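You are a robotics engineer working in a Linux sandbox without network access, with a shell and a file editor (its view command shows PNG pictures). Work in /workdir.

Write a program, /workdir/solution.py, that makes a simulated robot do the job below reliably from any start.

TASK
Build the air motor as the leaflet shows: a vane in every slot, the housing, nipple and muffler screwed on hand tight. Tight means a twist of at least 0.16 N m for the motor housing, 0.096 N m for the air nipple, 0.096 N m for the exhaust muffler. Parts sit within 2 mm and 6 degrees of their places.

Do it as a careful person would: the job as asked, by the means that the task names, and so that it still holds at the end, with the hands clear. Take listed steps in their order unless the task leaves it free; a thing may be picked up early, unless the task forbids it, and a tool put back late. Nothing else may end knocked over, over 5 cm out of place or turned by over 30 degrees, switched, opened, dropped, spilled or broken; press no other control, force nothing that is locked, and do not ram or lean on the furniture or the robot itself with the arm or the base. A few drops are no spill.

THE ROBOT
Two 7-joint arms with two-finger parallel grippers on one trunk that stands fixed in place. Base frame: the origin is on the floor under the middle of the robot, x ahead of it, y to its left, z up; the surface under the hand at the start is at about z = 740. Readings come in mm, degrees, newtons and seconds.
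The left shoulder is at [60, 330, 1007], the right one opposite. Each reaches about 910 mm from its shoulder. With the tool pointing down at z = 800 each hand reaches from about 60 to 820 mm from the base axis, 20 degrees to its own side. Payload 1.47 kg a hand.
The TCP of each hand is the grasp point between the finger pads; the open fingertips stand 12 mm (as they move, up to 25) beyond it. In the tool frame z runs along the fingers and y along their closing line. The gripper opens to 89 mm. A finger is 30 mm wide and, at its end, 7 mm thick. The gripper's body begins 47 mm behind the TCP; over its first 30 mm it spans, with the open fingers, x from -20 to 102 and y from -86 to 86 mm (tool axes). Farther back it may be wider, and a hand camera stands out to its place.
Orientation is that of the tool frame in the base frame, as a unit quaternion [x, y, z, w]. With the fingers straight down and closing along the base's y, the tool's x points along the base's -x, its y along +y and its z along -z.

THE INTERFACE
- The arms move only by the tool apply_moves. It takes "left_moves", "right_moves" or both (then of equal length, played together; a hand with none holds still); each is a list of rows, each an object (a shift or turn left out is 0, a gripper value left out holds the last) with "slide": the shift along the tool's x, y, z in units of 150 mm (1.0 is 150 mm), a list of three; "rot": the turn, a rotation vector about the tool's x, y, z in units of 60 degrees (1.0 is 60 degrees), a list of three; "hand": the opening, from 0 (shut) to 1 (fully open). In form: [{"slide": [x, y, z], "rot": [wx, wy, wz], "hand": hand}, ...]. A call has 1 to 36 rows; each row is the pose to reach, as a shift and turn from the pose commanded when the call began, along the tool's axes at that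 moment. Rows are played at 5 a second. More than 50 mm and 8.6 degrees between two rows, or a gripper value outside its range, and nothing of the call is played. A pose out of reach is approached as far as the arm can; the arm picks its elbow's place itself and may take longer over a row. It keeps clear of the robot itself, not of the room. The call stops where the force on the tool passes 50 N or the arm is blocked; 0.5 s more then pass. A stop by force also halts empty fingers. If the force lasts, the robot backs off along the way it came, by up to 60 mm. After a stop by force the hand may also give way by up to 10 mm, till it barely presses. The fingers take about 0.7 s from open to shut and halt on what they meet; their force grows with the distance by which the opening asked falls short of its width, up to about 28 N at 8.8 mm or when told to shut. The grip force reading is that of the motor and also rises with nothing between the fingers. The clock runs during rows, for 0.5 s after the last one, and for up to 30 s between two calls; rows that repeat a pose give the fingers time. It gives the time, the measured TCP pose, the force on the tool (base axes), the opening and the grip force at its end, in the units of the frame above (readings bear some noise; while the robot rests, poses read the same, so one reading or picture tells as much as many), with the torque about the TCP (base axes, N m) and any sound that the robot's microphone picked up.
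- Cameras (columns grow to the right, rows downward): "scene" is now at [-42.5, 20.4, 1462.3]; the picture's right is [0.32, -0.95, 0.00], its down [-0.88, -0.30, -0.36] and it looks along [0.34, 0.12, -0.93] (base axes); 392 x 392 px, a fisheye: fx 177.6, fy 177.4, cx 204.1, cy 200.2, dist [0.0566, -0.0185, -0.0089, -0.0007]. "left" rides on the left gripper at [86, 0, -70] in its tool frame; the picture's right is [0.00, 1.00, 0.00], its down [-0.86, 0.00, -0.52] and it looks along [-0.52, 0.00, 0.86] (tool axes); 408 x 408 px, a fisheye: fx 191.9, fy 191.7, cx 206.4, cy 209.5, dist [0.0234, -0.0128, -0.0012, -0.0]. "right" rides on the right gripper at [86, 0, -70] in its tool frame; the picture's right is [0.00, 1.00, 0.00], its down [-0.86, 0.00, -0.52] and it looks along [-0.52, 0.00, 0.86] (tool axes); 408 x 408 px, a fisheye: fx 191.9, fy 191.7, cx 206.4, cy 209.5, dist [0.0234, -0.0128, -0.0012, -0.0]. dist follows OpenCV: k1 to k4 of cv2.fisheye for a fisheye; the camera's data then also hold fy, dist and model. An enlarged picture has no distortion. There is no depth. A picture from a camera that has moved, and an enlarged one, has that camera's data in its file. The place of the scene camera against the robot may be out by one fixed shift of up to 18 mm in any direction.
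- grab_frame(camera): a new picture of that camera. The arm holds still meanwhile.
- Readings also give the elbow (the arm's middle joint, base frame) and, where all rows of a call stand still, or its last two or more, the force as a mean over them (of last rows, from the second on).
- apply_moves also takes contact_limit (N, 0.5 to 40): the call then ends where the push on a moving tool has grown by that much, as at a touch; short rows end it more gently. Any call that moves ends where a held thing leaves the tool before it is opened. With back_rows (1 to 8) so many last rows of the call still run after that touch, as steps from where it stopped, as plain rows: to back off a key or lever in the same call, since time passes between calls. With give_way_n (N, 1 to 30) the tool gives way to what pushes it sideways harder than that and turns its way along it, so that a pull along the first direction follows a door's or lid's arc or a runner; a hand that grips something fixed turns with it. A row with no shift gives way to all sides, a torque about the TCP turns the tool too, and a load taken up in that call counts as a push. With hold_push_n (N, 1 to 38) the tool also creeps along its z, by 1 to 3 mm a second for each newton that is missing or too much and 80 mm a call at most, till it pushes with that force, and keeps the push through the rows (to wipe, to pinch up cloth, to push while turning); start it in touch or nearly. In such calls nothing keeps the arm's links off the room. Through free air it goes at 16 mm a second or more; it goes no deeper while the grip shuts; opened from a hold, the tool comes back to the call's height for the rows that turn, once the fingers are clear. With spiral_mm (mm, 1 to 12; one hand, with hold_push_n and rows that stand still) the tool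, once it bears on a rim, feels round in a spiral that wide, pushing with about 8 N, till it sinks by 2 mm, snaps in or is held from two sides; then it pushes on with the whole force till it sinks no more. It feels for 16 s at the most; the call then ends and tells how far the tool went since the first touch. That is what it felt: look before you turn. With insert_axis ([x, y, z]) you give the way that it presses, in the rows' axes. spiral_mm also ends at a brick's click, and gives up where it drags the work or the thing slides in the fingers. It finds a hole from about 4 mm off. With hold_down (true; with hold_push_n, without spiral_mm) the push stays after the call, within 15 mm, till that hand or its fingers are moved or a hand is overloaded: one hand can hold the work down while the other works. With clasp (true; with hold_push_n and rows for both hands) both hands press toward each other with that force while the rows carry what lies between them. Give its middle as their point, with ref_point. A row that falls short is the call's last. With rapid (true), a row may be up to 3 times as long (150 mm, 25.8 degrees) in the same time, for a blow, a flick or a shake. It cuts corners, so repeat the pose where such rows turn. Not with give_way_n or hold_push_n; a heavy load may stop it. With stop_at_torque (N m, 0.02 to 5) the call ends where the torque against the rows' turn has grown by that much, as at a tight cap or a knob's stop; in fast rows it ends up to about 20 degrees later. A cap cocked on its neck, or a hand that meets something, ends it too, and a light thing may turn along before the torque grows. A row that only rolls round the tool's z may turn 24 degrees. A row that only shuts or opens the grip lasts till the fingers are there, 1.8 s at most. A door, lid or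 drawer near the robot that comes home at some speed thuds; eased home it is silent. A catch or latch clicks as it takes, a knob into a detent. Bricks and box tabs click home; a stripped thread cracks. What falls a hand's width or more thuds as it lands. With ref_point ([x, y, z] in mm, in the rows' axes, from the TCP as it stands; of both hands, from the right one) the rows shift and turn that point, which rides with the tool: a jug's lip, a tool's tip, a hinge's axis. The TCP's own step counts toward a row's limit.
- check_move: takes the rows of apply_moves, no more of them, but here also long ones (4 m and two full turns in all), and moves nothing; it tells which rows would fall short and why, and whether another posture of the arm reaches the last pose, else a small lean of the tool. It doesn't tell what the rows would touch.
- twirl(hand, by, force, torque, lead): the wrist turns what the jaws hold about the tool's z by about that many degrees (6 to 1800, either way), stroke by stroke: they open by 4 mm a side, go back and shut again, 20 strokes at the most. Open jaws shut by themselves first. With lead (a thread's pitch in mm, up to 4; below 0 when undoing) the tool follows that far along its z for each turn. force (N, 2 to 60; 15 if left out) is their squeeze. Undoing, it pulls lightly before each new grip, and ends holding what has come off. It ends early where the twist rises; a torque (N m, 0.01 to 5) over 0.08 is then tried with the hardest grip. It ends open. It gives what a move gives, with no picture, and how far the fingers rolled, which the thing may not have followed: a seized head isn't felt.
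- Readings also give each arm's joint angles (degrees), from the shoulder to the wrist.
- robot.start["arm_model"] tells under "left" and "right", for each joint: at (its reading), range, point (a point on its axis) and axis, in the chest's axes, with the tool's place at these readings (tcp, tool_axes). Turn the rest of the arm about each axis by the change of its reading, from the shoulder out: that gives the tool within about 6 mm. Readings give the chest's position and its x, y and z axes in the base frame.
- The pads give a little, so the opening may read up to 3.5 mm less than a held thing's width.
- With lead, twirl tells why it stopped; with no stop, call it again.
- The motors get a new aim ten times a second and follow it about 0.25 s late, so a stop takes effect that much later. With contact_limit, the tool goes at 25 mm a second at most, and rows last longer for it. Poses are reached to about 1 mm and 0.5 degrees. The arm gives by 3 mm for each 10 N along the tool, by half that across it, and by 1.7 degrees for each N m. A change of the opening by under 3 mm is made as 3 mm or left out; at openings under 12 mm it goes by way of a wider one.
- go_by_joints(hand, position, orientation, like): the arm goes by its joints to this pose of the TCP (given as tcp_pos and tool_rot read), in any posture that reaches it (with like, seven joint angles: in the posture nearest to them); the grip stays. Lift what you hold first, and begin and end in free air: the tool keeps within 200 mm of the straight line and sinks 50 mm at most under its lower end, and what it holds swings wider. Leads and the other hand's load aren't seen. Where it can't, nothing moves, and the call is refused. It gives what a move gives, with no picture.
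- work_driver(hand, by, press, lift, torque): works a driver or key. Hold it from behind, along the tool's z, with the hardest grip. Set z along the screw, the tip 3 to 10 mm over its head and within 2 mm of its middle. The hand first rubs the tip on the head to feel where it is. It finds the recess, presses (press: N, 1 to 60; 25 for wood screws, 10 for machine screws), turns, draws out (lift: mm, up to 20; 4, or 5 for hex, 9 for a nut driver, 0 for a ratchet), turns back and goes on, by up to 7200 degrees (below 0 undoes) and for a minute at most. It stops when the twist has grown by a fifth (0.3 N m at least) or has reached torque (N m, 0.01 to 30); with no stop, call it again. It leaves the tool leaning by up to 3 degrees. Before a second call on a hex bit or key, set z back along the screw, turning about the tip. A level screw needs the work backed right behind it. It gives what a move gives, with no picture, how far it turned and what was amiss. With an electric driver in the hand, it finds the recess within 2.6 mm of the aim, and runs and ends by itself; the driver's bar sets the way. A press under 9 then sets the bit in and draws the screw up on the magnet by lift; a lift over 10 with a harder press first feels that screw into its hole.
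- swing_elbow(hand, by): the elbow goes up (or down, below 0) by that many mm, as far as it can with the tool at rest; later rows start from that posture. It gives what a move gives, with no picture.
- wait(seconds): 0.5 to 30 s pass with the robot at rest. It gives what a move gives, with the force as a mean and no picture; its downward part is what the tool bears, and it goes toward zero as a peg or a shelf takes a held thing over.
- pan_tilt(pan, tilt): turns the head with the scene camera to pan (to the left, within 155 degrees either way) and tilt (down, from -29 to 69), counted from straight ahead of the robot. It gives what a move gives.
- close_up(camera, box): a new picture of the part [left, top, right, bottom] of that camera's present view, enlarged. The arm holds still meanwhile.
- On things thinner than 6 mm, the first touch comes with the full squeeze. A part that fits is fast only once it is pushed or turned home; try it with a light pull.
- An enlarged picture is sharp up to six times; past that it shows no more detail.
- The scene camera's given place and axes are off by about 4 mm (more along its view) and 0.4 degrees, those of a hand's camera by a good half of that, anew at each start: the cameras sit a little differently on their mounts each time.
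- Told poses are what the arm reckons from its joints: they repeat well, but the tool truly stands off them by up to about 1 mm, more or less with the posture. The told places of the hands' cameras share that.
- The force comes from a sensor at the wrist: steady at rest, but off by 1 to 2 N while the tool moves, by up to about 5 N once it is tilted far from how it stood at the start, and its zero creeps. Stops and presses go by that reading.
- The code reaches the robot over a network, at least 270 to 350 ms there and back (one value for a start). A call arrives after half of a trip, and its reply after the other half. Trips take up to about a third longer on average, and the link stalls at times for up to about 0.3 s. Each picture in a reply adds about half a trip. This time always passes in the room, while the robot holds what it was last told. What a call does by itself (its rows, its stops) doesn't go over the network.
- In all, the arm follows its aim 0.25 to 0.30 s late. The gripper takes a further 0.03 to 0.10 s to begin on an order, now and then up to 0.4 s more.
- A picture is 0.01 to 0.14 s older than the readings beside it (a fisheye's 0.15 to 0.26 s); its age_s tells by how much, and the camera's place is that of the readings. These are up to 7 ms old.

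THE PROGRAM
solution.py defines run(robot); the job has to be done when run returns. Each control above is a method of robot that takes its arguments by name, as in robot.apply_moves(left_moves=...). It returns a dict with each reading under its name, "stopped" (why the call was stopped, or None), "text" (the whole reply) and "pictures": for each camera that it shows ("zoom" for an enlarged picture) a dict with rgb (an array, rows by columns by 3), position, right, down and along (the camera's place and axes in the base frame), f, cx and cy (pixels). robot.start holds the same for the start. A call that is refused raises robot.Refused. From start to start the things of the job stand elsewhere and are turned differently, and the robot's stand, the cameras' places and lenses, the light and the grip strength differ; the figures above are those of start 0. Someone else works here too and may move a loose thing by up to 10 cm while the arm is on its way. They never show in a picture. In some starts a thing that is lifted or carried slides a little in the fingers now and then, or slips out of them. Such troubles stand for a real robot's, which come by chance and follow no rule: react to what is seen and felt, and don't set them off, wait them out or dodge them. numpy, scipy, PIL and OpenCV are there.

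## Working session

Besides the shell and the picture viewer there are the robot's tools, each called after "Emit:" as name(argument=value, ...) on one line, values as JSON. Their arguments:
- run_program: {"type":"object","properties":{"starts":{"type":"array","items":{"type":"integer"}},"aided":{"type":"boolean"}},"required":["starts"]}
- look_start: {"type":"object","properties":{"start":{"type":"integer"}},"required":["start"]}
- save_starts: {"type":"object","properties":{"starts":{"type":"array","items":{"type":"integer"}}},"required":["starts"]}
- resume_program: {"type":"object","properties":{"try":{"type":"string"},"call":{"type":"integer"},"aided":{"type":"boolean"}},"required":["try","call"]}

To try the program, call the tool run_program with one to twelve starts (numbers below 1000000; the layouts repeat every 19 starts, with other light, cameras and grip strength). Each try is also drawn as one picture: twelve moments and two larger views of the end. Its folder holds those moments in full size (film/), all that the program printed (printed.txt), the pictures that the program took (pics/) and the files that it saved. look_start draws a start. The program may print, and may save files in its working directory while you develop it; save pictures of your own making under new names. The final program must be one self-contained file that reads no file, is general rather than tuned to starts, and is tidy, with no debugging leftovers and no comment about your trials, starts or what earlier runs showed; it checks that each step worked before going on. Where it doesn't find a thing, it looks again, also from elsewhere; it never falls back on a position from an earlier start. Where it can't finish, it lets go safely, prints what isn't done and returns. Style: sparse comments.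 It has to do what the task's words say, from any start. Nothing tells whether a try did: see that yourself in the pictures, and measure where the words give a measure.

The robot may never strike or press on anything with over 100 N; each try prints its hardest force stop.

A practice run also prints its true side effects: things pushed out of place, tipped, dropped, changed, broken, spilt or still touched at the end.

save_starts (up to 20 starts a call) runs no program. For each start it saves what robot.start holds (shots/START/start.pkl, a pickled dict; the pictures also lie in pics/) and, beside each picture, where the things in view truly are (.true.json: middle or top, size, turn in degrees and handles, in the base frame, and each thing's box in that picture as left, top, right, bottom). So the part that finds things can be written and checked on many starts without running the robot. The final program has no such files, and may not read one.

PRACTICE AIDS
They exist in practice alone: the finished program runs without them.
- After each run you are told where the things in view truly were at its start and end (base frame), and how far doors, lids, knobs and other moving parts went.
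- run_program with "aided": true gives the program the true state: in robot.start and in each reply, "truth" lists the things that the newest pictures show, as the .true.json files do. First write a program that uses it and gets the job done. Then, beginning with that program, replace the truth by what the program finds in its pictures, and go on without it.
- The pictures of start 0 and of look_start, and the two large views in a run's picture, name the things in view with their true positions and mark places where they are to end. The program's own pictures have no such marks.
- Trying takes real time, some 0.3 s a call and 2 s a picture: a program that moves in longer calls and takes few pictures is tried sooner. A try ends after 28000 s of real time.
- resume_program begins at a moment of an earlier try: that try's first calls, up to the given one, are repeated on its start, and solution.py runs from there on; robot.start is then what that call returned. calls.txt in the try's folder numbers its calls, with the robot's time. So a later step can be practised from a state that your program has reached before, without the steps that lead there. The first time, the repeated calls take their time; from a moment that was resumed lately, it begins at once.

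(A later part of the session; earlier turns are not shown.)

```bash
cd /workdir && cat src/c_zfind.py src/d_arm.py
```

```text
# ---------------------------------------------------------------- finding things on the bench

def spins(period, step):
    return [turn(Z * a) for a in np.arange(0, period or 1, step)]


def resting(shape, lean, height, rolls=(0,), step=7.5):
    """Poses of a shape that leans over by an angle, with its middle at a height above the origin."""
    return [S @ shift(z=height) @ turn(X * lean) @ turn(Z * roll) @ shift(z=-shape.height / 2)
            for S in spins(360, step) for roll in rolls]


# How each thing shows up from afar: its colour, the level and size of that patch, and its poses about the patch.
LOOKS = {
    MANIFOLD: ('bright', DECK, 60, spins(180, 5)),
    VANE_RACK: ('brown', 16, 90, [turn(Z * a) for a in range(-6, 7, 2)]),
    BEARING_RACK: ('brown', 15, 100, [turn(Z * a) for a in range(-6, 7, 2)]),
    HOUSING: ('red', 40, 36, spins(60, 10)),
    PLATE: ('brass', 8, 29, [shift()]),
    LINER: ('dark', 20, 32, spins(360, 45)),
    ROTOR: ('steel', 38, 24, spins(60, 10) + resting(ROTOR, 27, 37.6, (0, 20, 40), 30)),
    MUFFLER: ('brass', 9, 15, resting(MUFFLER, 96, 8.2)),
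    NIPPLE: ('steel', 9, 15, resting(NIPPLE, 90, 8.5, (0, 30))),
    BEARING: ('blue', 8, 12, [shift()]),
    VANE: ('umber', 2, 10, []),
}
# How a part may lie after a fall: its greatest lean, the step between leans, and its turns about its own axis.
TUMBLES = {HOUSING: (180, 15, (0, 30)), PLATE: (180, 15, (0,)), LINER: (90, 15, (0, 120, 240)), ROTOR: (120, 12, (0, 30)),
           MUFFLER: (120, 12, (0, 30)), NIPPLE: (120, 10, (0, 30)), BEARING: (90, 15, (0,)), VANE: (90, 10, (0, 45, 90, 135))}
IN_RING = Shape('ring').ring(DECK, 10.5, x=PORT_X).hull
END_FOR_END = shift(z=28.9) @ turn(X * 180)
ANY_POSE = (9, 9, 9, 15, 15, 15)


def middle_of(shape, T):
    return apply(T, Z * shape.height / 2)


def room(points, things, most=30.0):
    """How far each point is from the nearest of the things."""
    gaps = np.full(points.shape[:-1], float(most))
    for shape, T in things:
        near = norm(points - middle_of(shape, T), axis=-1) < math.hypot(shape.radius, shape.height / 2) + 1.5 * most
        if near.any():
            gaps[near] = np.minimum(gaps[near], shape.distance(apply(inv(T), points[near])))
    return gaps


def sure(shape):
    """The score from which a fit is believed; the nipple is nearly as grey as the bench."""
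    return {NIPPLE: 0.4, BEARING: 0.58}.get(shape, 0.45)


def leeway(T):
    """How far a thing that rests on the bench may differ from a pose that was tried."""
    return (9, 9, 0.15, 0.2, 0.2, 15) if tilt(T) < 5 else (9, 9, 0.7, 3, 3, 15)


def levelled(T, bench):
    """A pose that was seen nearly upright, or nearly on the bench as well, made exactly so."""
    x, y, z = spot(T)
    return shift(x, y, bench if abs(z - bench) < 1.5 else z) @ turn(Z * heading(T[:3, 0])) if tilt(T) < 3.5 else T


def find_hole(view, shape, T):
    """Turns a liner or end plate to where the picture shows its dowel hole."""
    level = 36 if shape is LINER else 6
    hole = Shape('hole').ring(level, 2.65, x=PIN_X).edges[0]
    return max((T @ S for S in spins(360, 2)), key=lambda S: view.match(hole, S, blur=view.scale(spot(S)) * 0.3)[0])


def patches(view, shape, bench, wanted, known, count):
    """The most telling patches of a shape's colour and size that the known things don't account for."""
    colour, level, size, _ = LOOKS[shape]
    span = np.arange(-400, 400, 2.0)
    cells = view.on_level(np.full(2, view.size / 2), bench + level) + grid(span, span, [0]).reshape(len(span), -1, 3)
    pixels = view.project(cells)
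    mask = sample(view.colours[colour] * view.past_fingers, pixels) * view.shows(pixels) * wanted(cells)
    mask[mask > 0] *= view.unhidden(view.on_level(pixels[mask > 0], bench), known, 3)
    patch = cv2.GaussianBlur(mask, (0, 0), size / 3.3) - cv2.GaussianBlur(mask, (0, 0), size / 1.6)
    peaks = (patch == cv2.dilate(patch, np.ones((size // 2 * 2 + 1,) * 2))) & (patch > 0.02)
    return pixels[peaks][np.argsort(-patch[peaks])[:count]]


def footing(view, pixel, shape, bench, known):
    """Where a shape that shows at a pixel rests, be it on the bench or on one of the known things."""
    points = np.array([view.on_level(pixel, bench + z) for z in np.arange(LOOKS[shape][1], 130, 2)])
    return points[view.unhidden(points, known).argmax()] - Z * LOOKS[shape][1]


def credit(view, shape, T, known):
    """1 for a pose in plain sight, less where known things hide most of it and 0 where it cannot be."""
    points = apply(T, view.edges(shape, T)[:, :3])
    if not len(points) or (room(apply(T, shape.hull), known, 1) < 0.5).mean() > 0.7:
        return 0.0
    if shape is VANE and view.share('umber', apply(T, grid([-2, 2], [0], range(14, 35, 3)))) < 0.4:
        return 0.0
    return min(1.0, view.unhidden(points, known).mean() / 0.6)


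def relief(centre, reach, bench, known):
    """A function that tells the height of the bench or of what stands on it, thin things aside."""
    span = np.arange(-reach, reach, 2.0)
    cells = grid(span, span, np.arange(0, 100, 2.0)) + np.r_[centre[:2], bench]
    heights = np.where(room(cells, known, 1) < 0.5, cells[:, 2], bench).reshape(len(span), len(span), -1).max(2)
    heights = cv2.erode(heights.T.astype(np.float32), np.ones((3, 3)))
    return lambda points: sample(heights, (points[..., :2] - centre[:2] + reach) / 2)


def likely_poses(view, shape, seed, radius, bench, known):
    """Out of all the ways in which a part may rest near a seed point, the ones that suit a picture best."""
    most, stride, rolls = TUMBLES[shape]
    height = relief(seed, radius + shape.radius + shape.height / 2, bench, known)
    step = max(1.2, shape.radius / 11, radius / 22)
    shifts, found = disc(radius, step), [(-1, pose(seed))]
    for lean in range(0, most + 1, stride):
        for T in resting(shape, lean, 0, rolls, stride / max(math.sin(math.radians(lean)), 0.3)):
            points = apply(pose(seed) @ T, shape.hull[::1 + len(shape.hull) // 60])
            rises = (height(points + shifts[:, None]) - points[:, 2]).max(1)
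            T = pose(seed + Z * rises[len(rises) // 2]) @ T
            shifts[:, 2] = rises - rises[len(rises) // 2]
            rows = view.edges(shape, T, (), 150)
            if len(rows) > 12:
                scores = view.match(rows, T, shifts, 0.6 * step * view.scale(spot(T)))
                found.append((scores.max() * math.sqrt(len(rows)), pose(shifts[scores.argmax()]) @ T))
    return [T for _, T in sorted(found, key=lambda item: -item[0])[:25]]


def fullest_fit(views, shape, fits):
    """Of fits in unlike poses, the one that accounts for the most."""
    return max(fits, key=lambda item: item[1] * math.sqrt(sum(len(view.edges(shape, item[0])) for view in views)))


def recognise(views, shape, poses, radius, known, depth=0):
    """Pose and score of the shape within radius of one of the poses, and within depth of its level."""
    view = views[0]
    step = float(np.clip(max(2.2 / view.scale(spot(poses[0])), radius / (10 if depth else 16)), 1, 4))
    shifts = np.vstack([disc(radius, step) + Z * z for z in np.linspace(-depth, depth, 1 + int(depth / step))])
    found, starts = [(poses[0], 0.0)], search(views, shape, poses, shifts, (), step / 2, 6)
    if shape is NIPPLE:
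        starts += [T @ END_FOR_END for T in starts[:3] if abs(tilt(T) - 90) < 25]
    for T in starts:
        spread = ANY_POSE if depth else leeway(T)
        if shape in (LINER, PLATE) and tilt(T) < 45:
            T = find_hole(view, shape, fit(views, shape, T, spread, known, 0.6 + step)[0])
        T, score = fit(views, shape, T, spread, known, 0.6 + step)
        if shape is MANIFOLD:
            T = max((T, T @ turn(Z * 180)), key=lambda S: view.share('red', apply(S, IN_RING)))
        found.append((T, score * credit(view, shape, T, known)))
    return fullest_fit(views, shape, found)


def find_stand(view, shape, near):
    """A leaflet stand by its front edge: the first of the clearest long edges behind the given point."""
    offsets, yaws = np.arange(0, 140.0, 0.5), np.arange(-22, 22.1, 0.5)
    scores = np.array([view.match(shape.edges[0], pose(near) @ turn(Z * yaw), offsets[:, None] * X) for yaw in yaws])
    first = np.argmax(scores.max(0) > 0.96 * scores.max())
    return scores.max(), pose(near + X * (offsets[first] - 4)) @ turn(Z * yaws[scores[:, first].argmax()])


# ---------------------------------------------------------------- arms

FULL_OPENING = 89.0
CAMERA_MOUNT = pose((85.6, 0, -70.2)) @ turn(Y * -31.3) @ turn(Z * 90)
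EASY_POSTURE = np.array([0, 10, 0, 110, 0, 90, 0.0])


class Kinematics:
    """The kinematics of one arm."""

    def __init__(self, start, side):
        model = start['arm_model'][side]
        chest = pose(start['chest position'], np.array(start['chest axes']).T)
        self.at, self.limits = np.array(model['at']), np.array(model['range'])
        self.points = apply(chest, model['point'])
        self.axes = unit(np.array(model['axis']) @ chest[:3, :3].T)
        self.tool = chest @ pose(model['tcp'], np.array(model['tool_axes']).T)
        self.shoulder = self.points[0]

    def forward(self, joints):
        T, points, axes = np.eye(4), [], []
        for point, axis, change in zip(self.points, self.axes, joints - self.at):
            points.append(apply(T, point))
            axes.append(T[:3, :3] @ axis)
            S = turn(axis * change)
            S[:3, 3] = point - S[:3, :3] @ point
            T = T @ S
        return T @ self.tool, np.array(points), np.array(axes)

    def solve(self, goal):
        """Joint angles for a tool pose, or None where it is out of reach."""
        joints = EASY_POSTURE.copy()
        T, _, axes = self.forward(joints)
        joints[0] = heading(spot(goal) - self.shoulder) * axes[0, 2]
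        joints[6] = wrap(yaw_of(goal) - yaw_of(T) - joints[0] * axes[0, 2]) * np.sign(axes[6, 2])
        for _ in range(25):
            T, points, axes = self.forward(joints)
            error = np.r_[(spot(goal) - spot(T)) / 300, np.radians(turn_of(goal @ inv(T)))]
            if norm(error) < 2e-3:
                joints[6] = wrap(joints[6])
                return joints
            J = np.c_[np.cross(axes, spot(T) - points) / 300, axes].T
            change = np.degrees(J.T @ np.linalg.solve(J @ J.T + 1e-3 * np.eye(6), error))
            joints += change * min(1, 25 / abs(change).max())
        return None

    def slack(self, goal):
        """Degrees left to the nearest joint limit; below 0 where the pose is not well within reach."""
        joints = self.solve(pose(4 * unit((spot(goal) - self.shoulder) * [1, 1, 0])) @ goal)
        if joints is None:
            return -1.0
        return min((joints - self.limits[:, 0]).min(), (self.limits[:, 1] - joints).min())


class Arm:
    def __init__(self, link, side):
        self.link, self.side, self.sign = link, side, 1 if side == 'left' else -1
        self.kinematics = Kinematics(link.reading, side)
        self.mount, self.calibrated = CAMERA_MOUNT, False
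        self.lens = link.reading['pictures'][side]
        self.home = pose((300, 450 * self.sign, 1000)) @ aim(90 * self.sign)
        self.aimed, self.asked = self.tool, FULL_OPENING

    def read(self, name):
        return np.array(self.link.reading[f'{self.side}_{name}'], float)

    @property
    def tool(self):
        return pose(self.read('tcp_pos'), Rotation.from_quat(self.read('tool_rot')).as_matrix())

    frame = tool

    @property
    def opening(self):
        return float(self.read('opening'))

    @property
    def empty(self):
        """Whether the fingers have come as far as they were asked to."""
        return self.opening < self.asked + 1

    def stretch(self, tool):
        """How far the wrist is from the shoulder at a tool pose."""
        return norm(apply(tool, Z * -260) - self.kinematics.shoulder)

    def fingers(self, opening=None):
        return fingers_shape(round(self.opening if opening is None else opening)), self.tool

    def look(self, point, radius, masked=(-1, 1)):
        """An enlarged picture of the sphere about a point."""
        Q = apply(inv(self.tool @ self.mount), point)
        middle = np.array([self.lens['cx'], self.lens['cy']]) + unit(Q[:2]) * self.lens['f'] * math.radians(angle(Q, Z))
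        size = self.lens['rgb'].shape[0]
        half = int(np.clip(self.lens['f'] * math.atan2(radius, norm(Q)), 34, size / 2 - 1))
        u, v = np.clip(middle, half, size - half).astype(int).tolist()
        reply = self.link.ask('close_up', camera=self.side, box=[u - half, v - half, u + half, v + half])
        hand = hand_points(round(self.opening))
        fingers = [apply(self.tool, hand[(hand[:, 2] > -22) & (hand[:, 1] * k > 0)]) for k in masked]
        return View(reply['pictures']['zoom'], self.tool @ self.mount, fingers)

    def calibrate(self):
        """Finds where the camera really sits from the outline of the open fingers."""
        tool = self.tool
        views = [self.look(apply(tool, (0, y, 2)), 26, ()) for y in (-47, 47)]
        shifts = grid(*[np.arange(-9, 9.1, 1.0)] * 3) @ tool[:3, :3].T
        scores = sum(view.match(view.edges(OPEN_FINGERS, tool), tool, shifts, 4) for view in views)
        T, score = fit(views, OPEN_FINGERS, pose(shifts[scores.argmax()]) @ tool, (9, 9, 9, 0.25, 0.25, 0.25), reach=1.2)
        if score > 0.7:
            self.mount, self.calibrated = inv(T) @ tool @ self.mount, True

    def nudge(self, steps, opening=None, **options):
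        """Runs through poses given from the last commanded one, one a row; True unless the move was stopped."""
        hand = {} if opening is None else {'hand': min(1.0, opening / FULL_OPENING)}
        self.asked = self.asked if opening is None else opening
        for first in range(0, len(steps), 36):
            base = inv(steps[first - 1]) if first else np.eye(4)
            rows = [{'slide': (spot(base @ T) / 150).tolist(), 'rot': (turn_of(base @ T) / 60).tolist(), **hand}
                    for T in steps[first:first + 36]]
            if self.link.call('apply_moves', **{f'{self.side}_moves': rows}, **options)['stopped']:
                self.aimed = self.tool
                return False
        miss = inv(self.aimed @ steps[-1]) @ self.tool
        share = 0.35 if norm(spot(miss)) < 1.5 and norm(turn_of(miss)) < 1 else 1
        self.aimed = self.aimed @ steps[-1] @ pose(share * spot(miss)) @ turn(share * turn_of(miss))
        return True

    def play(self, poses, opening=None, **options):
        return self.nudge([inv(self.aimed) @ T for T in poses], opening, **options)

    def go(self, poses, opening=None):
        if not self.play(poses, opening):
            raise Trouble(f'the {self.side} arm stopped on its way: {self.link.reading["stopped"]}')

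    def route(self, start, goal, step=45.0):
        """Rows from pose to pose, turning the way that keeps the last joint within its range."""
        spin = wrap(yaw_of(goal) - yaw_of(start))
        way = spot(goal) - spot(start)
        ends = [self.kinematics.solve(T) for T in (start, goal)] if abs(spin) > 25 or norm(way[:2]) > 60 else [None]
        if all(joints is not None for joints in ends):
            wrist = (ends[1][6] - ends[0][6]) * self.sign
            spin = wrist + wrap(spin - wrist)
        lean = turn_of(inv(turn(Z * spin) @ start) @ goal)
        count = max(1, math.ceil(norm(way) / step), math.ceil((abs(spin) + norm(lean)) / 8))
        return [pose(spot(start) + t * way, (turn(Z * spin * t) @ start @ turn(lean * t))[:3, :3])
                for t in np.arange(1, count + 1) / count]

    def move(self, goal, opening=None, step=45.0, rest=0, **options):
        return self.play(self.route(self.aimed, goal, step) + [goal] * rest, opening, **options)

    def lift(self, height, step, rest=0):
        goal = shift(z=height) @ self.aimed
        self.go(self.route(self.aimed, goal, step) + [goal] * rest)

    def settle(self, goal, **options):
        """Repeats a move that has missed, by way of a detour since the joints ignore very small steps."""
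        for _ in range(2):
            if norm((spot(goal) - spot(self.tool)) * [1, 1, 0.7]) > 0.7 or norm(turn_of(inv(self.tool) @ goal)) > 0.6:
                self.play(self.route(self.aimed, shift(z=2) @ goal, 10) + [goal] * 2, **options)

    def touch(self, depth, force=4):
        """Goes down slowly till the hand meets something; False where it doesn't."""
        return not self.play([shift(z=-z) @ self.aimed for z in np.arange(1, depth + 0.5)], contact_limit=force)

    def wiggle(self):
        """Circles by a hair while bearing down lightly, so that a part slides in over its chamfer."""
        steps = [turn(Z * 90 * k) @ shift(1, 0, -1 - k / 7) for k in range(8)] + [shift(z=-1.5)]
        self.play([pose(spot(S)) @ self.aimed for S in steps])

    def rub(self, radius, force):
        """Goes round in small circles while pushing down with a force."""
        steps = [pose(turn(Z * 45 * k)[:3, 0] * radius) for k in range(24)]
        self.nudge(steps + [np.eye(4)] * 2, hold_push_n=force)
        self.aimed = self.tool

    def grip(self, opening):
        self.nudge([np.eye(4)], opening)
        return self.opening

    def unfold(self):
        """Goes to the waiting place, in the posture with the widest reach."""
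        self.link.call('go_by_joints', hand=self.side, position=spot(self.home).tolist(),
                       orientation=Rotation.from_matrix(self.home[:3, :3]).as_quat().tolist(),
                       like=self.kinematics.solve(self.home).tolist())
        self.aimed = self.tool

    def withdraw(self):
        """Goes up and back to the waiting place without turning, from any posture, and unfolds there."""
        for mask in (Z, np.ones(3)):
            way = (spot(self.home) - spot(self.aimed)) * mask
            self.play([pose(way * t) @ self.aimed for t in np.linspace(0, 1, 2 + int(norm(way) / 30))[1:]])
        self.unfold()

    def is_at(self, goal):
        return norm(spot(self.tool) - spot(goal)) < 6 and norm(turn_of(inv(self.tool) @ goal)) < 4


class Link:
    """The robot and its latest readings."""

    def __init__(self, robot):
        self.robot, self.reading = robot, robot.start

    def call(self, name, **arguments):
        self.reading = self.ask(name, **arguments)
        return self.reading

    def ask(self, name, **arguments):
        try:
            return getattr(self.robot, name)(**arguments)
        except self.robot.Refused as refusal:
            raise Trouble(f'the robot refused: {refusal}') from refusal
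```

```bash
cd /workdir && cat src/e_cell.py src/f_plan.py
```

```text
# ---------------------------------------------------------------- the bench and what is on it

SAFE_HEIGHT = 125.0
LOOSE_PARTS = (HOUSING, PLATE, LINER, ROTOR, MUFFLER, NIPPLE)


class Thing:
    """A shape at a pose; it moves along with its carrier, be that the manifold or a hand."""

    def __init__(self, shape, T, carrier=None):
        self.shape, self.mishaps, self.vain_searches = shape, 0, 0
        self.put(T, carrier)
        self.source = carrier, self.local

    def put(self, T, carrier=None):
        self.carrier, self.local, self.lost = carrier, inv(carrier.frame) @ T if carrier else T, False

    def rests_on(self, base):
        return self is base or isinstance(self.carrier, Thing) and self.carrier.rests_on(base)

    @property
    def frame(self):
        return self.carrier.frame @ self.local if self.carrier else self.local

    @property
    def middle(self):
        return middle_of(self.shape, self.frame)


class Cell:
    """The arms, what they have seen on the bench, and the way between those things."""

    def __init__(self, robot):
        self.link = Link(robot)
        self.arms = [Arm(self.link, side) for side in ('left', 'right')]
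        self.bench, self.centre, self.things = 740.0, None, []

    def all(self, shape):
        return [thing for thing in self.things if thing.shape is shape]

    def the(self, shape):
        return self.all(shape)[0]

    def carried(self, carrier):
        return [thing for thing in self.things if thing.carrier is carrier]

    def others(self, *skip):
        return [(thing.shape, thing.frame) for thing in self.things if thing not in skip and not thing.lost]

    def clearance(self, tools, opening, others):
        """For each tool pose the hand's gap to the others and to the bench; farther back it needs more."""
        hand = hand_points(round(opening))
        allowance = np.interp(-hand[:, 2], (-5, 25, 110), (0, 3, 8))
        points = np.array([apply(tool, hand) for tool in tools])
        return (room(points, others) - allowance).min(1), (points[..., 2] - self.bench - allowance).min(1)

    def leaflets(self):
        return [(shape, T) for shape, T in self.others() if shape in (LEAFLET, LEAFLET_BACK)]

    def clear_of_stands(self, tools):
        return self.clearance(tools, FULL_OPENING, self.leaflets())[0].min() > 12

    def travel(self, arm, goal, opening=None):
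        """Goes up, across and down to a tool pose, with the other arm out of the way."""
        for other in self.arms:
            if other is not arm and norm(spot(other.tool) - spot(other.home)) > 20:
                self.transit(other, other.home)
        self.transit(arm, goal, opening)

    def transit(self, arm, goal, opening=None):
        for _ in range(2):
            self.cross(arm, goal, opening)
            if arm.is_at(goal):
                return
            note('SHORT', arm.side, show(goal), show(arm.tool), arm.read('joint angles'), self.link.reading['text'][:300])
            arm.withdraw()
        raise Trouble(f'the {arm.side} arm fell short of its aim')

    def cross(self, arm, goal, opening):
        ends = [apply(thing.local, [(0, 0, -5), (0, 0, thing.shape.height)]) for thing in self.carried(arm)]
        outline = np.vstack([hand_points(20), *ends])

        def raised(T):
            return shift(z=max(0, self.bench + SAFE_HEIGHT - apply(T, outline)[:, 2].min())) @ T

        start, end = raised(arm.aimed), raised(goal)
        for back in (0, 40, 90, 150, 220):
            way = [start, shift(-back) @ start, shift(-back) @ end, end]
            rows = arm.route(*way[1:3])
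            free = self.clear_of_stands(rows)
            if free and all(arm.kinematics.slack(T) > 0 for T in rows[::3]):
                break
        rows = sum((arm.route(a, b) for a, b in zip(way, way[1:]) if not np.allclose(a, b)), [])
        rise = arm.route(arm.aimed, start, 25)
        if opening is not None and rise:
            arm.go(rise)
            rise = []
        arm.go(rise + rows + arm.route(end, goal, 25) + [goal] * 2, opening)

    def see(self, arm, thing, radius=8.0, spread=None, guesses=(np.eye(4),)):
        """Looks at a thing where it should be, and corrects its pose; gives the picture, or None where it isn't there."""
        shape, T = thing.shape, thing.frame
        view = arm.look(thing.middle, math.hypot(shape.radius, shape.height / 3) + radius + 3)
        others = self.others(thing) + [arm.fingers()]
        T, score = locate(view, shape, [T @ S for S in guesses], radius, spread or leeway(T), others)
        note('see', view, thing, T, score, others)
        if score > sure(shape):
            thing.put(T, thing.carrier)
            return view
        return None

    def expect(self, arm, thing, *arguments):
        if not self.see(arm, thing, *arguments):
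            thing.lost = True
            raise Trouble(f'the {thing.shape.name} is not where it was')

    def in_sight(self, arm, thing):
        """Whether most of a thing should show in an arm's camera."""
        lines = np.linspace(apply(thing.frame, thing.shape.hull[::7]), spot(arm.tool @ arm.mount), 60)[1:]
        return (room(lines, self.others(thing) + [arm.fingers()]).min(0) > 0).mean() > 0.5

    def see_manifold(self, arm):
        self.expect(arm, self.the(MANIFOLD), 6, (6, 6, 2, 0.3, 0.3, 8), [turn(Z * a) for a in (0, -7, 7, -15, 15)])

    def see_held(self, arm, part):
        """Measures how a part sits in the fingers; False where it isn't there. A vane held flat hardly shows."""
        shape, T, axes = part.shape, part.frame, arm.tool[:3, :3]
        view = arm.look(part.middle, math.hypot(shape.radius, shape.height / 2) + 10)
        others = [] if shape is VANE else [arm.fingers()]
        flat = shape is VANE and abs(part.local[1, 1]) > 0.7
        spread = (1.5, 0.02, 0.6, 0.02, 1.5, 0.02) if flat else (1.5, 1, 0.3, 0.7, 1.5, 1)
        T, score = best_fit(fit([view], shape, T, spread, others, reach, axes=axes) for reach in (1, 2.5))
        if not flat:
            slid = [arm.tool @ shift(z=z) @ turn(Y * a) @ part.local for z, a in product((0, 2.5), (-4, 0, 4))]
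            other, better = best_fit(fit([view], shape, S, (1, 1, 1.5, 0.7, 4, 2), others, 2, axes=axes) for S in slid)
            note('slid', score, better)
            if better > score + 0.04:
                T, score = other, better
        note('held', view, part, T, score, others)
        if score > sure(shape) - 0.1:
            part.put(T, arm)
        return flat or score > sure(shape) - 0.1


# ---------------------------------------------------------------- looking for things

class Survey(Cell):
    def on_bench(self, points):
        """Which points lie on the part of the bench where the motor's parts can be."""
        off = points - self.centre
        return (abs(off[..., 0]) < 262) & (abs(off[..., 1]) < 500)

    def stations(self):
        """Hands and poses from which the bench around the manifold can be seen."""
        x, y, _ = self.centre
        places = [(arm, -55, dy) for arm in self.arms[::-1] for dy in (320, 80)]
        places += [(arm, dx, dy) for arm in self.arms for dx, dy in ((-150, -20), (-150, 200), (-100, 400))]
        return [(arm, shift(x + dx, y + dy * arm.sign, self.bench + 245) @ aim(90 * arm.sign)) for arm, dx, dy in places]

    def viewpoints(self, point, offsets, height):
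        """The handier arm and the poses in which its camera, at the given offsets, has a free sight of a point."""
        found = []
        for arm in sorted(self.arms, key=lambda arm: arm.stretch(pose(point) @ aim()) + 900 * len(self.carried(arm))):
            eyes = [np.r_[point[:2] + np.multiply(offset, (1, arm.sign)), self.bench + height] for offset in offsets]
            tools = [pose(eye) @ aim(90 * arm.sign) @ pose(-spot(arm.mount)) for eye in eyes
                     if room(np.linspace(point, eye, 40)[2:], self.others()).min() > 0]
            found.append((arm, [T for T in tools if arm.kinematics.slack(T) > 6 and self.clear_of_stands([T])]))
        return max(found, key=lambda item: min(len(item[1]), 3))

    def overview(self, arm, station, radius=215):
        self.travel(arm, station, None if self.carried(arm) else FULL_OPENING)
        if not arm.calibrated:
            arm.calibrate()
        return arm.look(np.r_[spot(station)[:2] + (10, 0), self.bench], radius)

    def walk_round(self, shape, T):
        """Brings a camera to up to three places apart, each with a free sight of a shape's top."""
        top = np.r_[middle_of(shape, T)[:2], apply(T, shape.hull)[:, 2].max()]
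        arm, tools = self.viewpoints(top, grid((60, 0, -60, -120), (-60, 0, 60)), 215)
        tools.sort(key=lambda tool: norm(spot(tool @ arm.mount) - top))
        visited = []
        for _ in tools[:3]:
            visited.append(max(tools, key=lambda tool: min([norm(spot(tool) - spot(S)) for S in visited] + [115])))
            self.travel(arm, visited[-1], None if self.carried(arm) else FULL_OPENING)
            yield arm

    def inspect(self, shape, poses, known, anyhow=False):
        """Pose and score of a shape near one of the poses, or lying anyhow there, from close pictures."""
        middle, radius = middle_of(shape, poses[0]), 14 + shape.radius / 5
        views = [arm.look(middle, shape.radius + shape.height / 3 + 25) for arm in self.walk_round(shape, poses[0])]
        if len(views) < 2:
            return poses[0], 0.0
        found = [recognise(views, shape, poses, radius, known, 12)]
        for view in views if anyhow else ():
            found.append(recognise(views, shape, likely_poses(view, shape, middle, radius, self.bench, known), 4, known, 4))
        T, score = fullest_fit(views, shape, found)
        note('inspect', views, Thing(shape, poses[0]), T, score, known)
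        return levelled(T, self.bench), score

    def pick_out(self, arm, view, shape, known, wanted=None, count=3):
        """The pose of a shape that rests on the bench in an overview; None where it isn't seen."""
        def under(point):
            return [shift(*point[:2], self.bench) @ T for T in LOOKS[shape][3]]

        station, beside = arm.tool, known + [arm.fingers()]
        for pixel in patches(view, shape, self.bench, wanted or self.on_bench, beside, count):
            seed = footing(view, pixel, shape, self.bench, ())
            T, score = recognise([view], shape, under(seed), 6 + 0.7 * min(shape.radius, 90), beside)
            if shape in LOOSE_PARTS and score > (0.1 if shape is NIPPLE else 0.25):
                close = arm.look(middle_of(shape, T), shape.radius + shape.height / 3 + 25)
                T, score = recognise([close], shape, under(middle_of(shape, T)), 22, beside)
                note('confirm', close, Thing(shape, T), T, score, beside)
                if sure(shape) - 0.05 < score < sure(shape) + 0.12:
                    T, score = self.inspect(shape, under(middle_of(shape, T)), known)
                    if score <= sure(shape):
                        self.travel(arm, station)
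            if score > sure(shape):
                return T
        return None

    def find_manifold(self, known=()):
        def ahead(points):
            return (abs(points[..., 0] - 620) < 260) & (abs(points[..., 1]) < 330)

        left, right = self.arms
        for arm, x, y in ((left, 520, -30), (right, 520, 60), (left, 480, 150), (right, 480, -150)):
            view = self.overview(arm, shift(x, y, self.bench + 320) @ aim(90 * arm.sign), 300)
            T = self.pick_out(arm, view, MANIFOLD, list(known), ahead, 6)
            if T is not None:
                return T
        raise Trouble('the manifold is not to be seen')

    def find_furniture(self, arm):
        """Enters the rack and the leaflet stand on an arm's side, and the parts that the rack holds."""
        rack, stand = (VANE_RACK, LEAFLET) if arm.sign > 0 else (BEARING_RACK, LEAFLET_BACK)
        beside = self.centre + Y * 240 * arm.sign
        for station in [T for other, T in self.stations() if other is arm]:
            view = self.overview(arm, station)
            score, T = find_stand(view, stand, beside + X * 50)
            if not self.all(stand) and score > 0.6:
                self.things.append(Thing(stand, T))
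            T = self.pick_out(arm, view, rack, self.others(), lambda points: norm(points - beside, axis=-1) < 200)
            if T is not None and arm.calibrated:
                if not self.all(stand):
                    self.things.append(Thing(stand, pose(beside + X * 60)))
                self.things.append(Thing(rack, T))
                self.things += [Thing(shape, T @ place, self.the(rack)) for shape, place in RACK_PLACES[rack]]
                return
        raise Trouble(f'the {arm.side} rack is not to be seen')

    def survey(self):
        self.things = []
        for arm in self.arms:
            arm.withdraw()
        self.things.append(Thing(MANIFOLD, self.find_manifold()))
        self.centre = spot(self.the(MANIFOLD).frame) * [1, 1, 0] + Z * self.bench
        for arm in self.arms:
            self.find_furniture(arm)
        for arm, station in self.stations():
            view = self.overview(arm, station)
            for shape in LOOSE_PARTS:
                if not self.all(shape):
                    if not arm.is_at(station):
                        self.travel(arm, station)
                    T = self.pick_out(arm, view, shape, self.others())
                    self.things += [] if T is None else [Thing(shape, T)]
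            missing = [shape.name for shape in LOOSE_PARTS if not self.all(shape)]
            if not missing:
                return
        raise Trouble('not found: ' + ', '.join(missing))

    def candidates(self, arm, view, thing):
        """The likeliest poses of a lost part, from closer pictures of where it was and of patches of its colour."""
        shape, known = thing.shape, self.others(thing)
        alike = [(other, T) for other, T in known if other is shape] + self.leaflets()
        pixels = [pixel for masked in (known, alike)
                  for pixel in patches(view, shape, self.bench, self.on_bench, masked + [arm.fingers()], 3)]
        seeds = sorted((footing(view, pixel, shape, self.bench, known) for pixel in pixels),
                       key=lambda seed: norm((seed - thing.middle)[:2]))
        below = np.r_[thing.middle[:2], self.bench]
        if view.shows(view.project(below), 30):
            seeds.insert(1, below)
        found, radius = [], 26 + shape.radius / 2
        for k, seed in enumerate(seeds):
            if all(norm((seed - other)[:2]) > 12 for other in seeds[:k]) and all(score < 0.75 for _, score in found):
                close = arm.look(seed + Z * LOOKS[shape][1], radius + shape.radius + shape.height / 3)
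                found.append(recognise([close], shape, likely_poses(close, shape, seed, radius, self.bench, known), 4, known, 4))
                note('confirm', close, Thing(shape, pose(seed)), *found[-1], known)
        found = [(T, score) for T, score in found if score > sure(shape) - 0.08 and self.on_bench(middle_of(shape, T))]
        return [T for T, _ in sorted(found, key=lambda item: -item[1])[:2]]

    def find_at(self, thing, base, place):
        """Looks for a lost part in or just above a place on the manifold or a rack."""
        shape, last = thing.shape, base.frame @ place
        leans = [np.eye(4)] + [S @ turn(X * 14) @ inv(S) for S in spins(360, 45)]
        poses = [pose(spot(last) + Z * z) @ lean @ pose(R=last[:3, :3]) @ S
                 for z, lean, S in product((6, 30), leans, spins(60 * (shape.period == 60), 10))]
        T, score = self.inspect(shape, poses, self.others(thing, *self.carried(thing)), True)
        if score > sure(shape):
            thing.put(T, base if norm(spot(T) - spot(last)) < 2.5 and tilt(T) < 5 else None)
        return not thing.lost

    def find_again(self, thing):
        """Looks for a lost thing, first around where it was."""
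        shape, known = thing.shape, self.others(thing, *self.carried(thing))
        if shape is MANIFOLD:
            return thing.put(self.find_manifold(self.others(*(other for other in self.things if other.rests_on(thing)))))
        base, place = (thing.carrier, thing.local) if thing.carrier else thing.source
        close = base and norm((spot(base.frame @ place) - thing.middle)[:2]) < 40
        if (close or base and thing.vain_searches) and self.find_at(thing, base, place):
            return
        near, tools = self.viewpoints(np.r_[thing.middle[:2], self.bench + 110], [(-20, -60), (-100, -60), (-160, -60)], 315)
        dismissed = []
        for arm, station in [(near, T) for T in tools[:2]] + self.stations():
            view = self.overview(arm, station)
            note('overview', view, thing)
            for guess in self.candidates(arm, view, thing):
                if all(norm(middle_of(shape, guess) - other) > 8 for other in dismissed):
                    T, score = self.inspect(shape, [guess], known, True)
                    if score > sure(shape):
                        return thing.put(T)
                    dismissed.append(middle_of(shape, guess))
        thing.vain_searches += 1
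        raise (Trouble if thing.vain_searches < 2 else Impasse)(f'the {shape.name} is not to be seen')


# ---------------------------------------------------------------- choosing a hand and a grasp

# A low grasp has so little to hold that the fingertips go down till they touch what the part lies on.
Grasp = namedtuple('Grasp', 'tool width opening cost low', defaults=(False,))
Plan = namedtuple('Plan', 'arm start grasp goal')

# Upright parts: the height of the fingertips on the part, its width there, and the opening to come down with.
HOLDS = {BEARING: (4, 26, 36), LINER: (16, 58, 70), ROTOR: (54, 9.9, 24), VANE: (27.5, 3, 14),
         PLATE: (7.5, 34, 46), HOUSING: (41, 64.7, 78), NIPPLE: (23, 12, 24), MUFFLER: (24, 14.5, 26)}
# Round parts that have fallen over: where along them they can be gripped, and their width there.
SIDE_HOLDS = {BEARING: [(4, 26)], LINER: [(18, 58), (30, 58)], ROTOR: [(28, 40), (68, 9.9)], PLATE: [(3, 58)],
              HOUSING: [(42, 64.7), (16, 64.7)], NIPPLE: [(14.5, 19)], MUFFLER: [(14.5, 19)]}
FITTINGS = (NIPPLE, MUFFLER)
LEANS = {0: 0, 15: 8, -15: 8, 30: 20, -30: 20}
STEEP_LEANS = {30: 0, 37: 0, 45: 2, 53: 5, 60: 8}
CORNER = 11.5


def pinch(point, width, spin, pitch=0.0, along=0.0):
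    """Tool pose that has a point between the pads, 5 mm behind their tips and at the given tool x."""
    return pose(point) @ aim(spin, pitch) @ shift(x=-along, z=5 - tip(width))


def lowered(tool, width, level):
    """A tool pose shifted along z till the lowest point of the fingers is at a level."""
    hand = hand_points(round(width))
    return shift(z=level - apply(tool, hand[hand[:, 2] > 0])[:, 2].min()) @ tool


def twins(shape, T):
    """The poses that a part could just as well be said to have."""
    if shape in (VANE, LINER, BEARING):
        return [S for S in (T, T @ shift(z=shape.height) @ turn(X * 180)) if tilt(S) < 125]
    return [T]


def stands(shape, T):
    return min(map(tilt, twins(shape, T))) < (35 if shape is ROTOR else 8)


def lies_level(shape, T):
    return shape in FITTINGS and 84 < tilt(T) < 102


def upright_grasps(shape):
    level, width, opening = HOLDS[shape]
    spots = [(pitch, 0, cost) for pitch, cost in LEANS.items() if not pitch or shape is not BEARING]
    if shape is VANE:
        spots = [(pitch, along, cost + 12 * (along > 0)) for pitch, _, cost in spots for along in (-9, 9)]
    if shape is PLATE:
        spots = [(pitch, 9 * np.sign(pitch), cost) for pitch, _, cost in spots]
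    for spin, (pitch, along, cost) in product(range(0, 360, 180 if shape is VANE else 15), spots):
        yield Grasp(pinch(Z * (level + 5), width, spin, pitch, along), width, opening, cost)


def end_grasps(shape, T):
    """Grasps of a lying round part by its two ends."""
    up = unit(T[2, :3] * [1, 1, 0])
    middle = pose(Z * shape.height / 2, np.c_[np.cross(Z, up), Z, up])
    for spin, along, (pitch, cost) in product((0, 180), (0, -9, 9), LEANS.items()) if abs(tilt(T) - 90) < 13 else ():
        yield Grasp(middle @ pinch((0, 0, 0), shape.height, spin, pitch, along), shape.height,
                    shape.height + 7, 20 + cost + abs(along))


def tumbled_grasps(shape, T):
    """Grasps across a round part that lies anyhow, at any lean and as deep as may be."""
    for (level, width), lean, k, along, depth in product(SIDE_HOLDS[shape], range(-60, 61, 15), (-1, 1),
                                                         (0, -CORNER, CORNER), (3, 0, -2.5)):
        tool = pinch(Z * level, width, heading(T[2, :3]) + 90 + 90 * k, k * (tilt(T) - lean), along) @ shift(z=depth)
        yield Grasp(tool, width, width + 10, abs(lean) / 10 + abs(along) + 2 * (3 - depth) ** 2)
    yield from end_grasps(shape, T)


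def fitting_grasps(shape, T):
    """Grasps of a lying fitting by its round top, leaning so that it can be stood up, by its hexagon and by its ends."""
    up, top = heading(T[2, :3]), 11.3 if shape is NIPPLE else 14.5
    grasps = list(end_grasps(shape, T))
    for (lean, cost), k in product(STEEP_LEANS.items(), (-1, 1)):
        level = 18.5 + 3.5 / math.cos(math.radians(lean)) + (21 - top) * math.tan(math.radians(lean))
        grasps.append(Grasp(pinch(Z * level, top, up + 90 + 90 * k, k * lean, -CORNER * k), top, 26, cost))
    for z, k in product((15, 23, 7, 29, 0), (-1, 1)):
        grasps.append(Grasp(pinch(Z * z, 19, up + 90 + 90 * k, k * 90), 19, 26, abs(z - 15) / 3 - 5))
    floor = apply(T, Z * 14.5)[2] - 8.55
    return [grasp._replace(tool=inv(T) @ lowered(T @ grasp.tool, grasp.width, floor + 1.3)) for grasp in grasps]


def vane_grasps(T):
    """Grasps of a fallen vane with a corner of the leaning fingers: across it, which can stand it up, or by its ends."""
    k = int(abs(T[2, 1]) > abs(T[2, 0]))
    up, across = np.eye(3)[k] * np.sign(T[2, k]), (3, 10)[k]
    underside = pose(Z * VANE.height / 2 - up * (5, 1.5)[k], np.c_[Z, np.cross(up, Z), up])
    holds = [(x, 180, across, 0) for x in (13, 2, -10)] + [(0, 90, VANE.height, 30)]
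    for (x, spin, width, cost), lean, side, gap in product(holds, (15, 30, 45, 60), (-1, 1), (10, 6)):
        tool = lowered(pinch(X * x, width, spin - 90 + 90 * side, side * lean, side * CORNER), width + gap, 1.3)
        yield Grasp(underside @ tool, width, max(13, width + gap), cost + abs(lean - 40) / 3 + 20 - 2 * gap, True)


def grasps_of(shape, T):
    """The grasps of a part to which the open fingers can come straight down."""
    if tilt(T) < 4:
        return upright_grasps(shape)
    if stands(shape, T) or shape is VANE and tilt(T) < 25:
        grasps = upright_grasps(shape)
    elif shape is VANE:
        grasps = vane_grasps(T)
    else:
        grasps = fitting_grasps(shape, T) if lies_level(shape, T) else tumbled_grasps(shape, T)
    way = np.array([0, 8, 16, 24, 32])[:, None, None] * T[2, :3]
    return [grasp for grasp in grasps if shape.distance(apply(grasp.tool, hand_points(round(grasp.opening))) + way).min() > 1.8]


class Planner:
    """Rates tool poses for the things as they stand now."""

    def __init__(self, cell, *skip):
        self.cell, self.others, self.memory = cell, cell.others(*skip), {}

    def remember(self, rate, tool, detail):
        key = rate.__name__, (np.round(tool * [20, 20, 20, 2]) + 0.0).tobytes(), detail
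        if key not in self.memory:
            self.memory[key] = rate(tool, detail)
        return self.memory[key]

    def tightness(self, tool, opening):
        if angle(tool[:3, 2], -Z) > 65:
            return math.inf
        gaps, floor = self.cell.clearance([shift(z=z) @ tool for z in (0, 7, 25, 55, 85)], opening, self.others)
        return 40 / gaps[1:].min() if min(gaps.min(), floor[0]) > 0.7 else math.inf

    def reaches(self, tool, arm):
        return all(arm.kinematics.slack(shift(z=z) @ tool) > 6 for z in (0, 55))

    def best(self, options, arms=None):
        """The cheapest of the options (cost, [(tool, opening), ...], result) that some arm can work through."""
        rated = []
        for cost, stops, result in options:
            for tool, opening in stops:
                cost += self.remember(self.tightness, tool, opening) if cost < math.inf else 0
            if cost < math.inf:
                cost += abs(wrap(yaw_of(stops[0][0]) - yaw_of(stops[-1][0]))) / 90
                rated += [(cost + sum(arm.stretch(tool) for tool, _ in stops) / 80, arm, stops, result)
                          for arm in arms or self.cell.arms if arms or not self.cell.carried(arm)]
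        for _, arm, stops, result in sorted(rated, key=lambda item: item[0]):
            if all(self.remember(self.reaches, tool, arm) for tool, _ in stops):
                return arm, result
        return None, None

    def carry(self, shape, T, goals):
        """A plan to take a shape from a pose to one of the goals (pose, cost), or None."""
        goals = [(goal, cost) for S, cost in goals for goal in twins(shape, S)]
        arm, choice = self.best(
            (grasp.cost + cost, [(start @ grasp.tool, grasp.opening), (goal @ grasp.tool, grasp.width + 7)], (start, grasp, goal))
            for start in twins(shape, T) for grasp in grasps_of(shape, start) for goal, cost in goals)
        return arm and Plan(arm, *choice)
```

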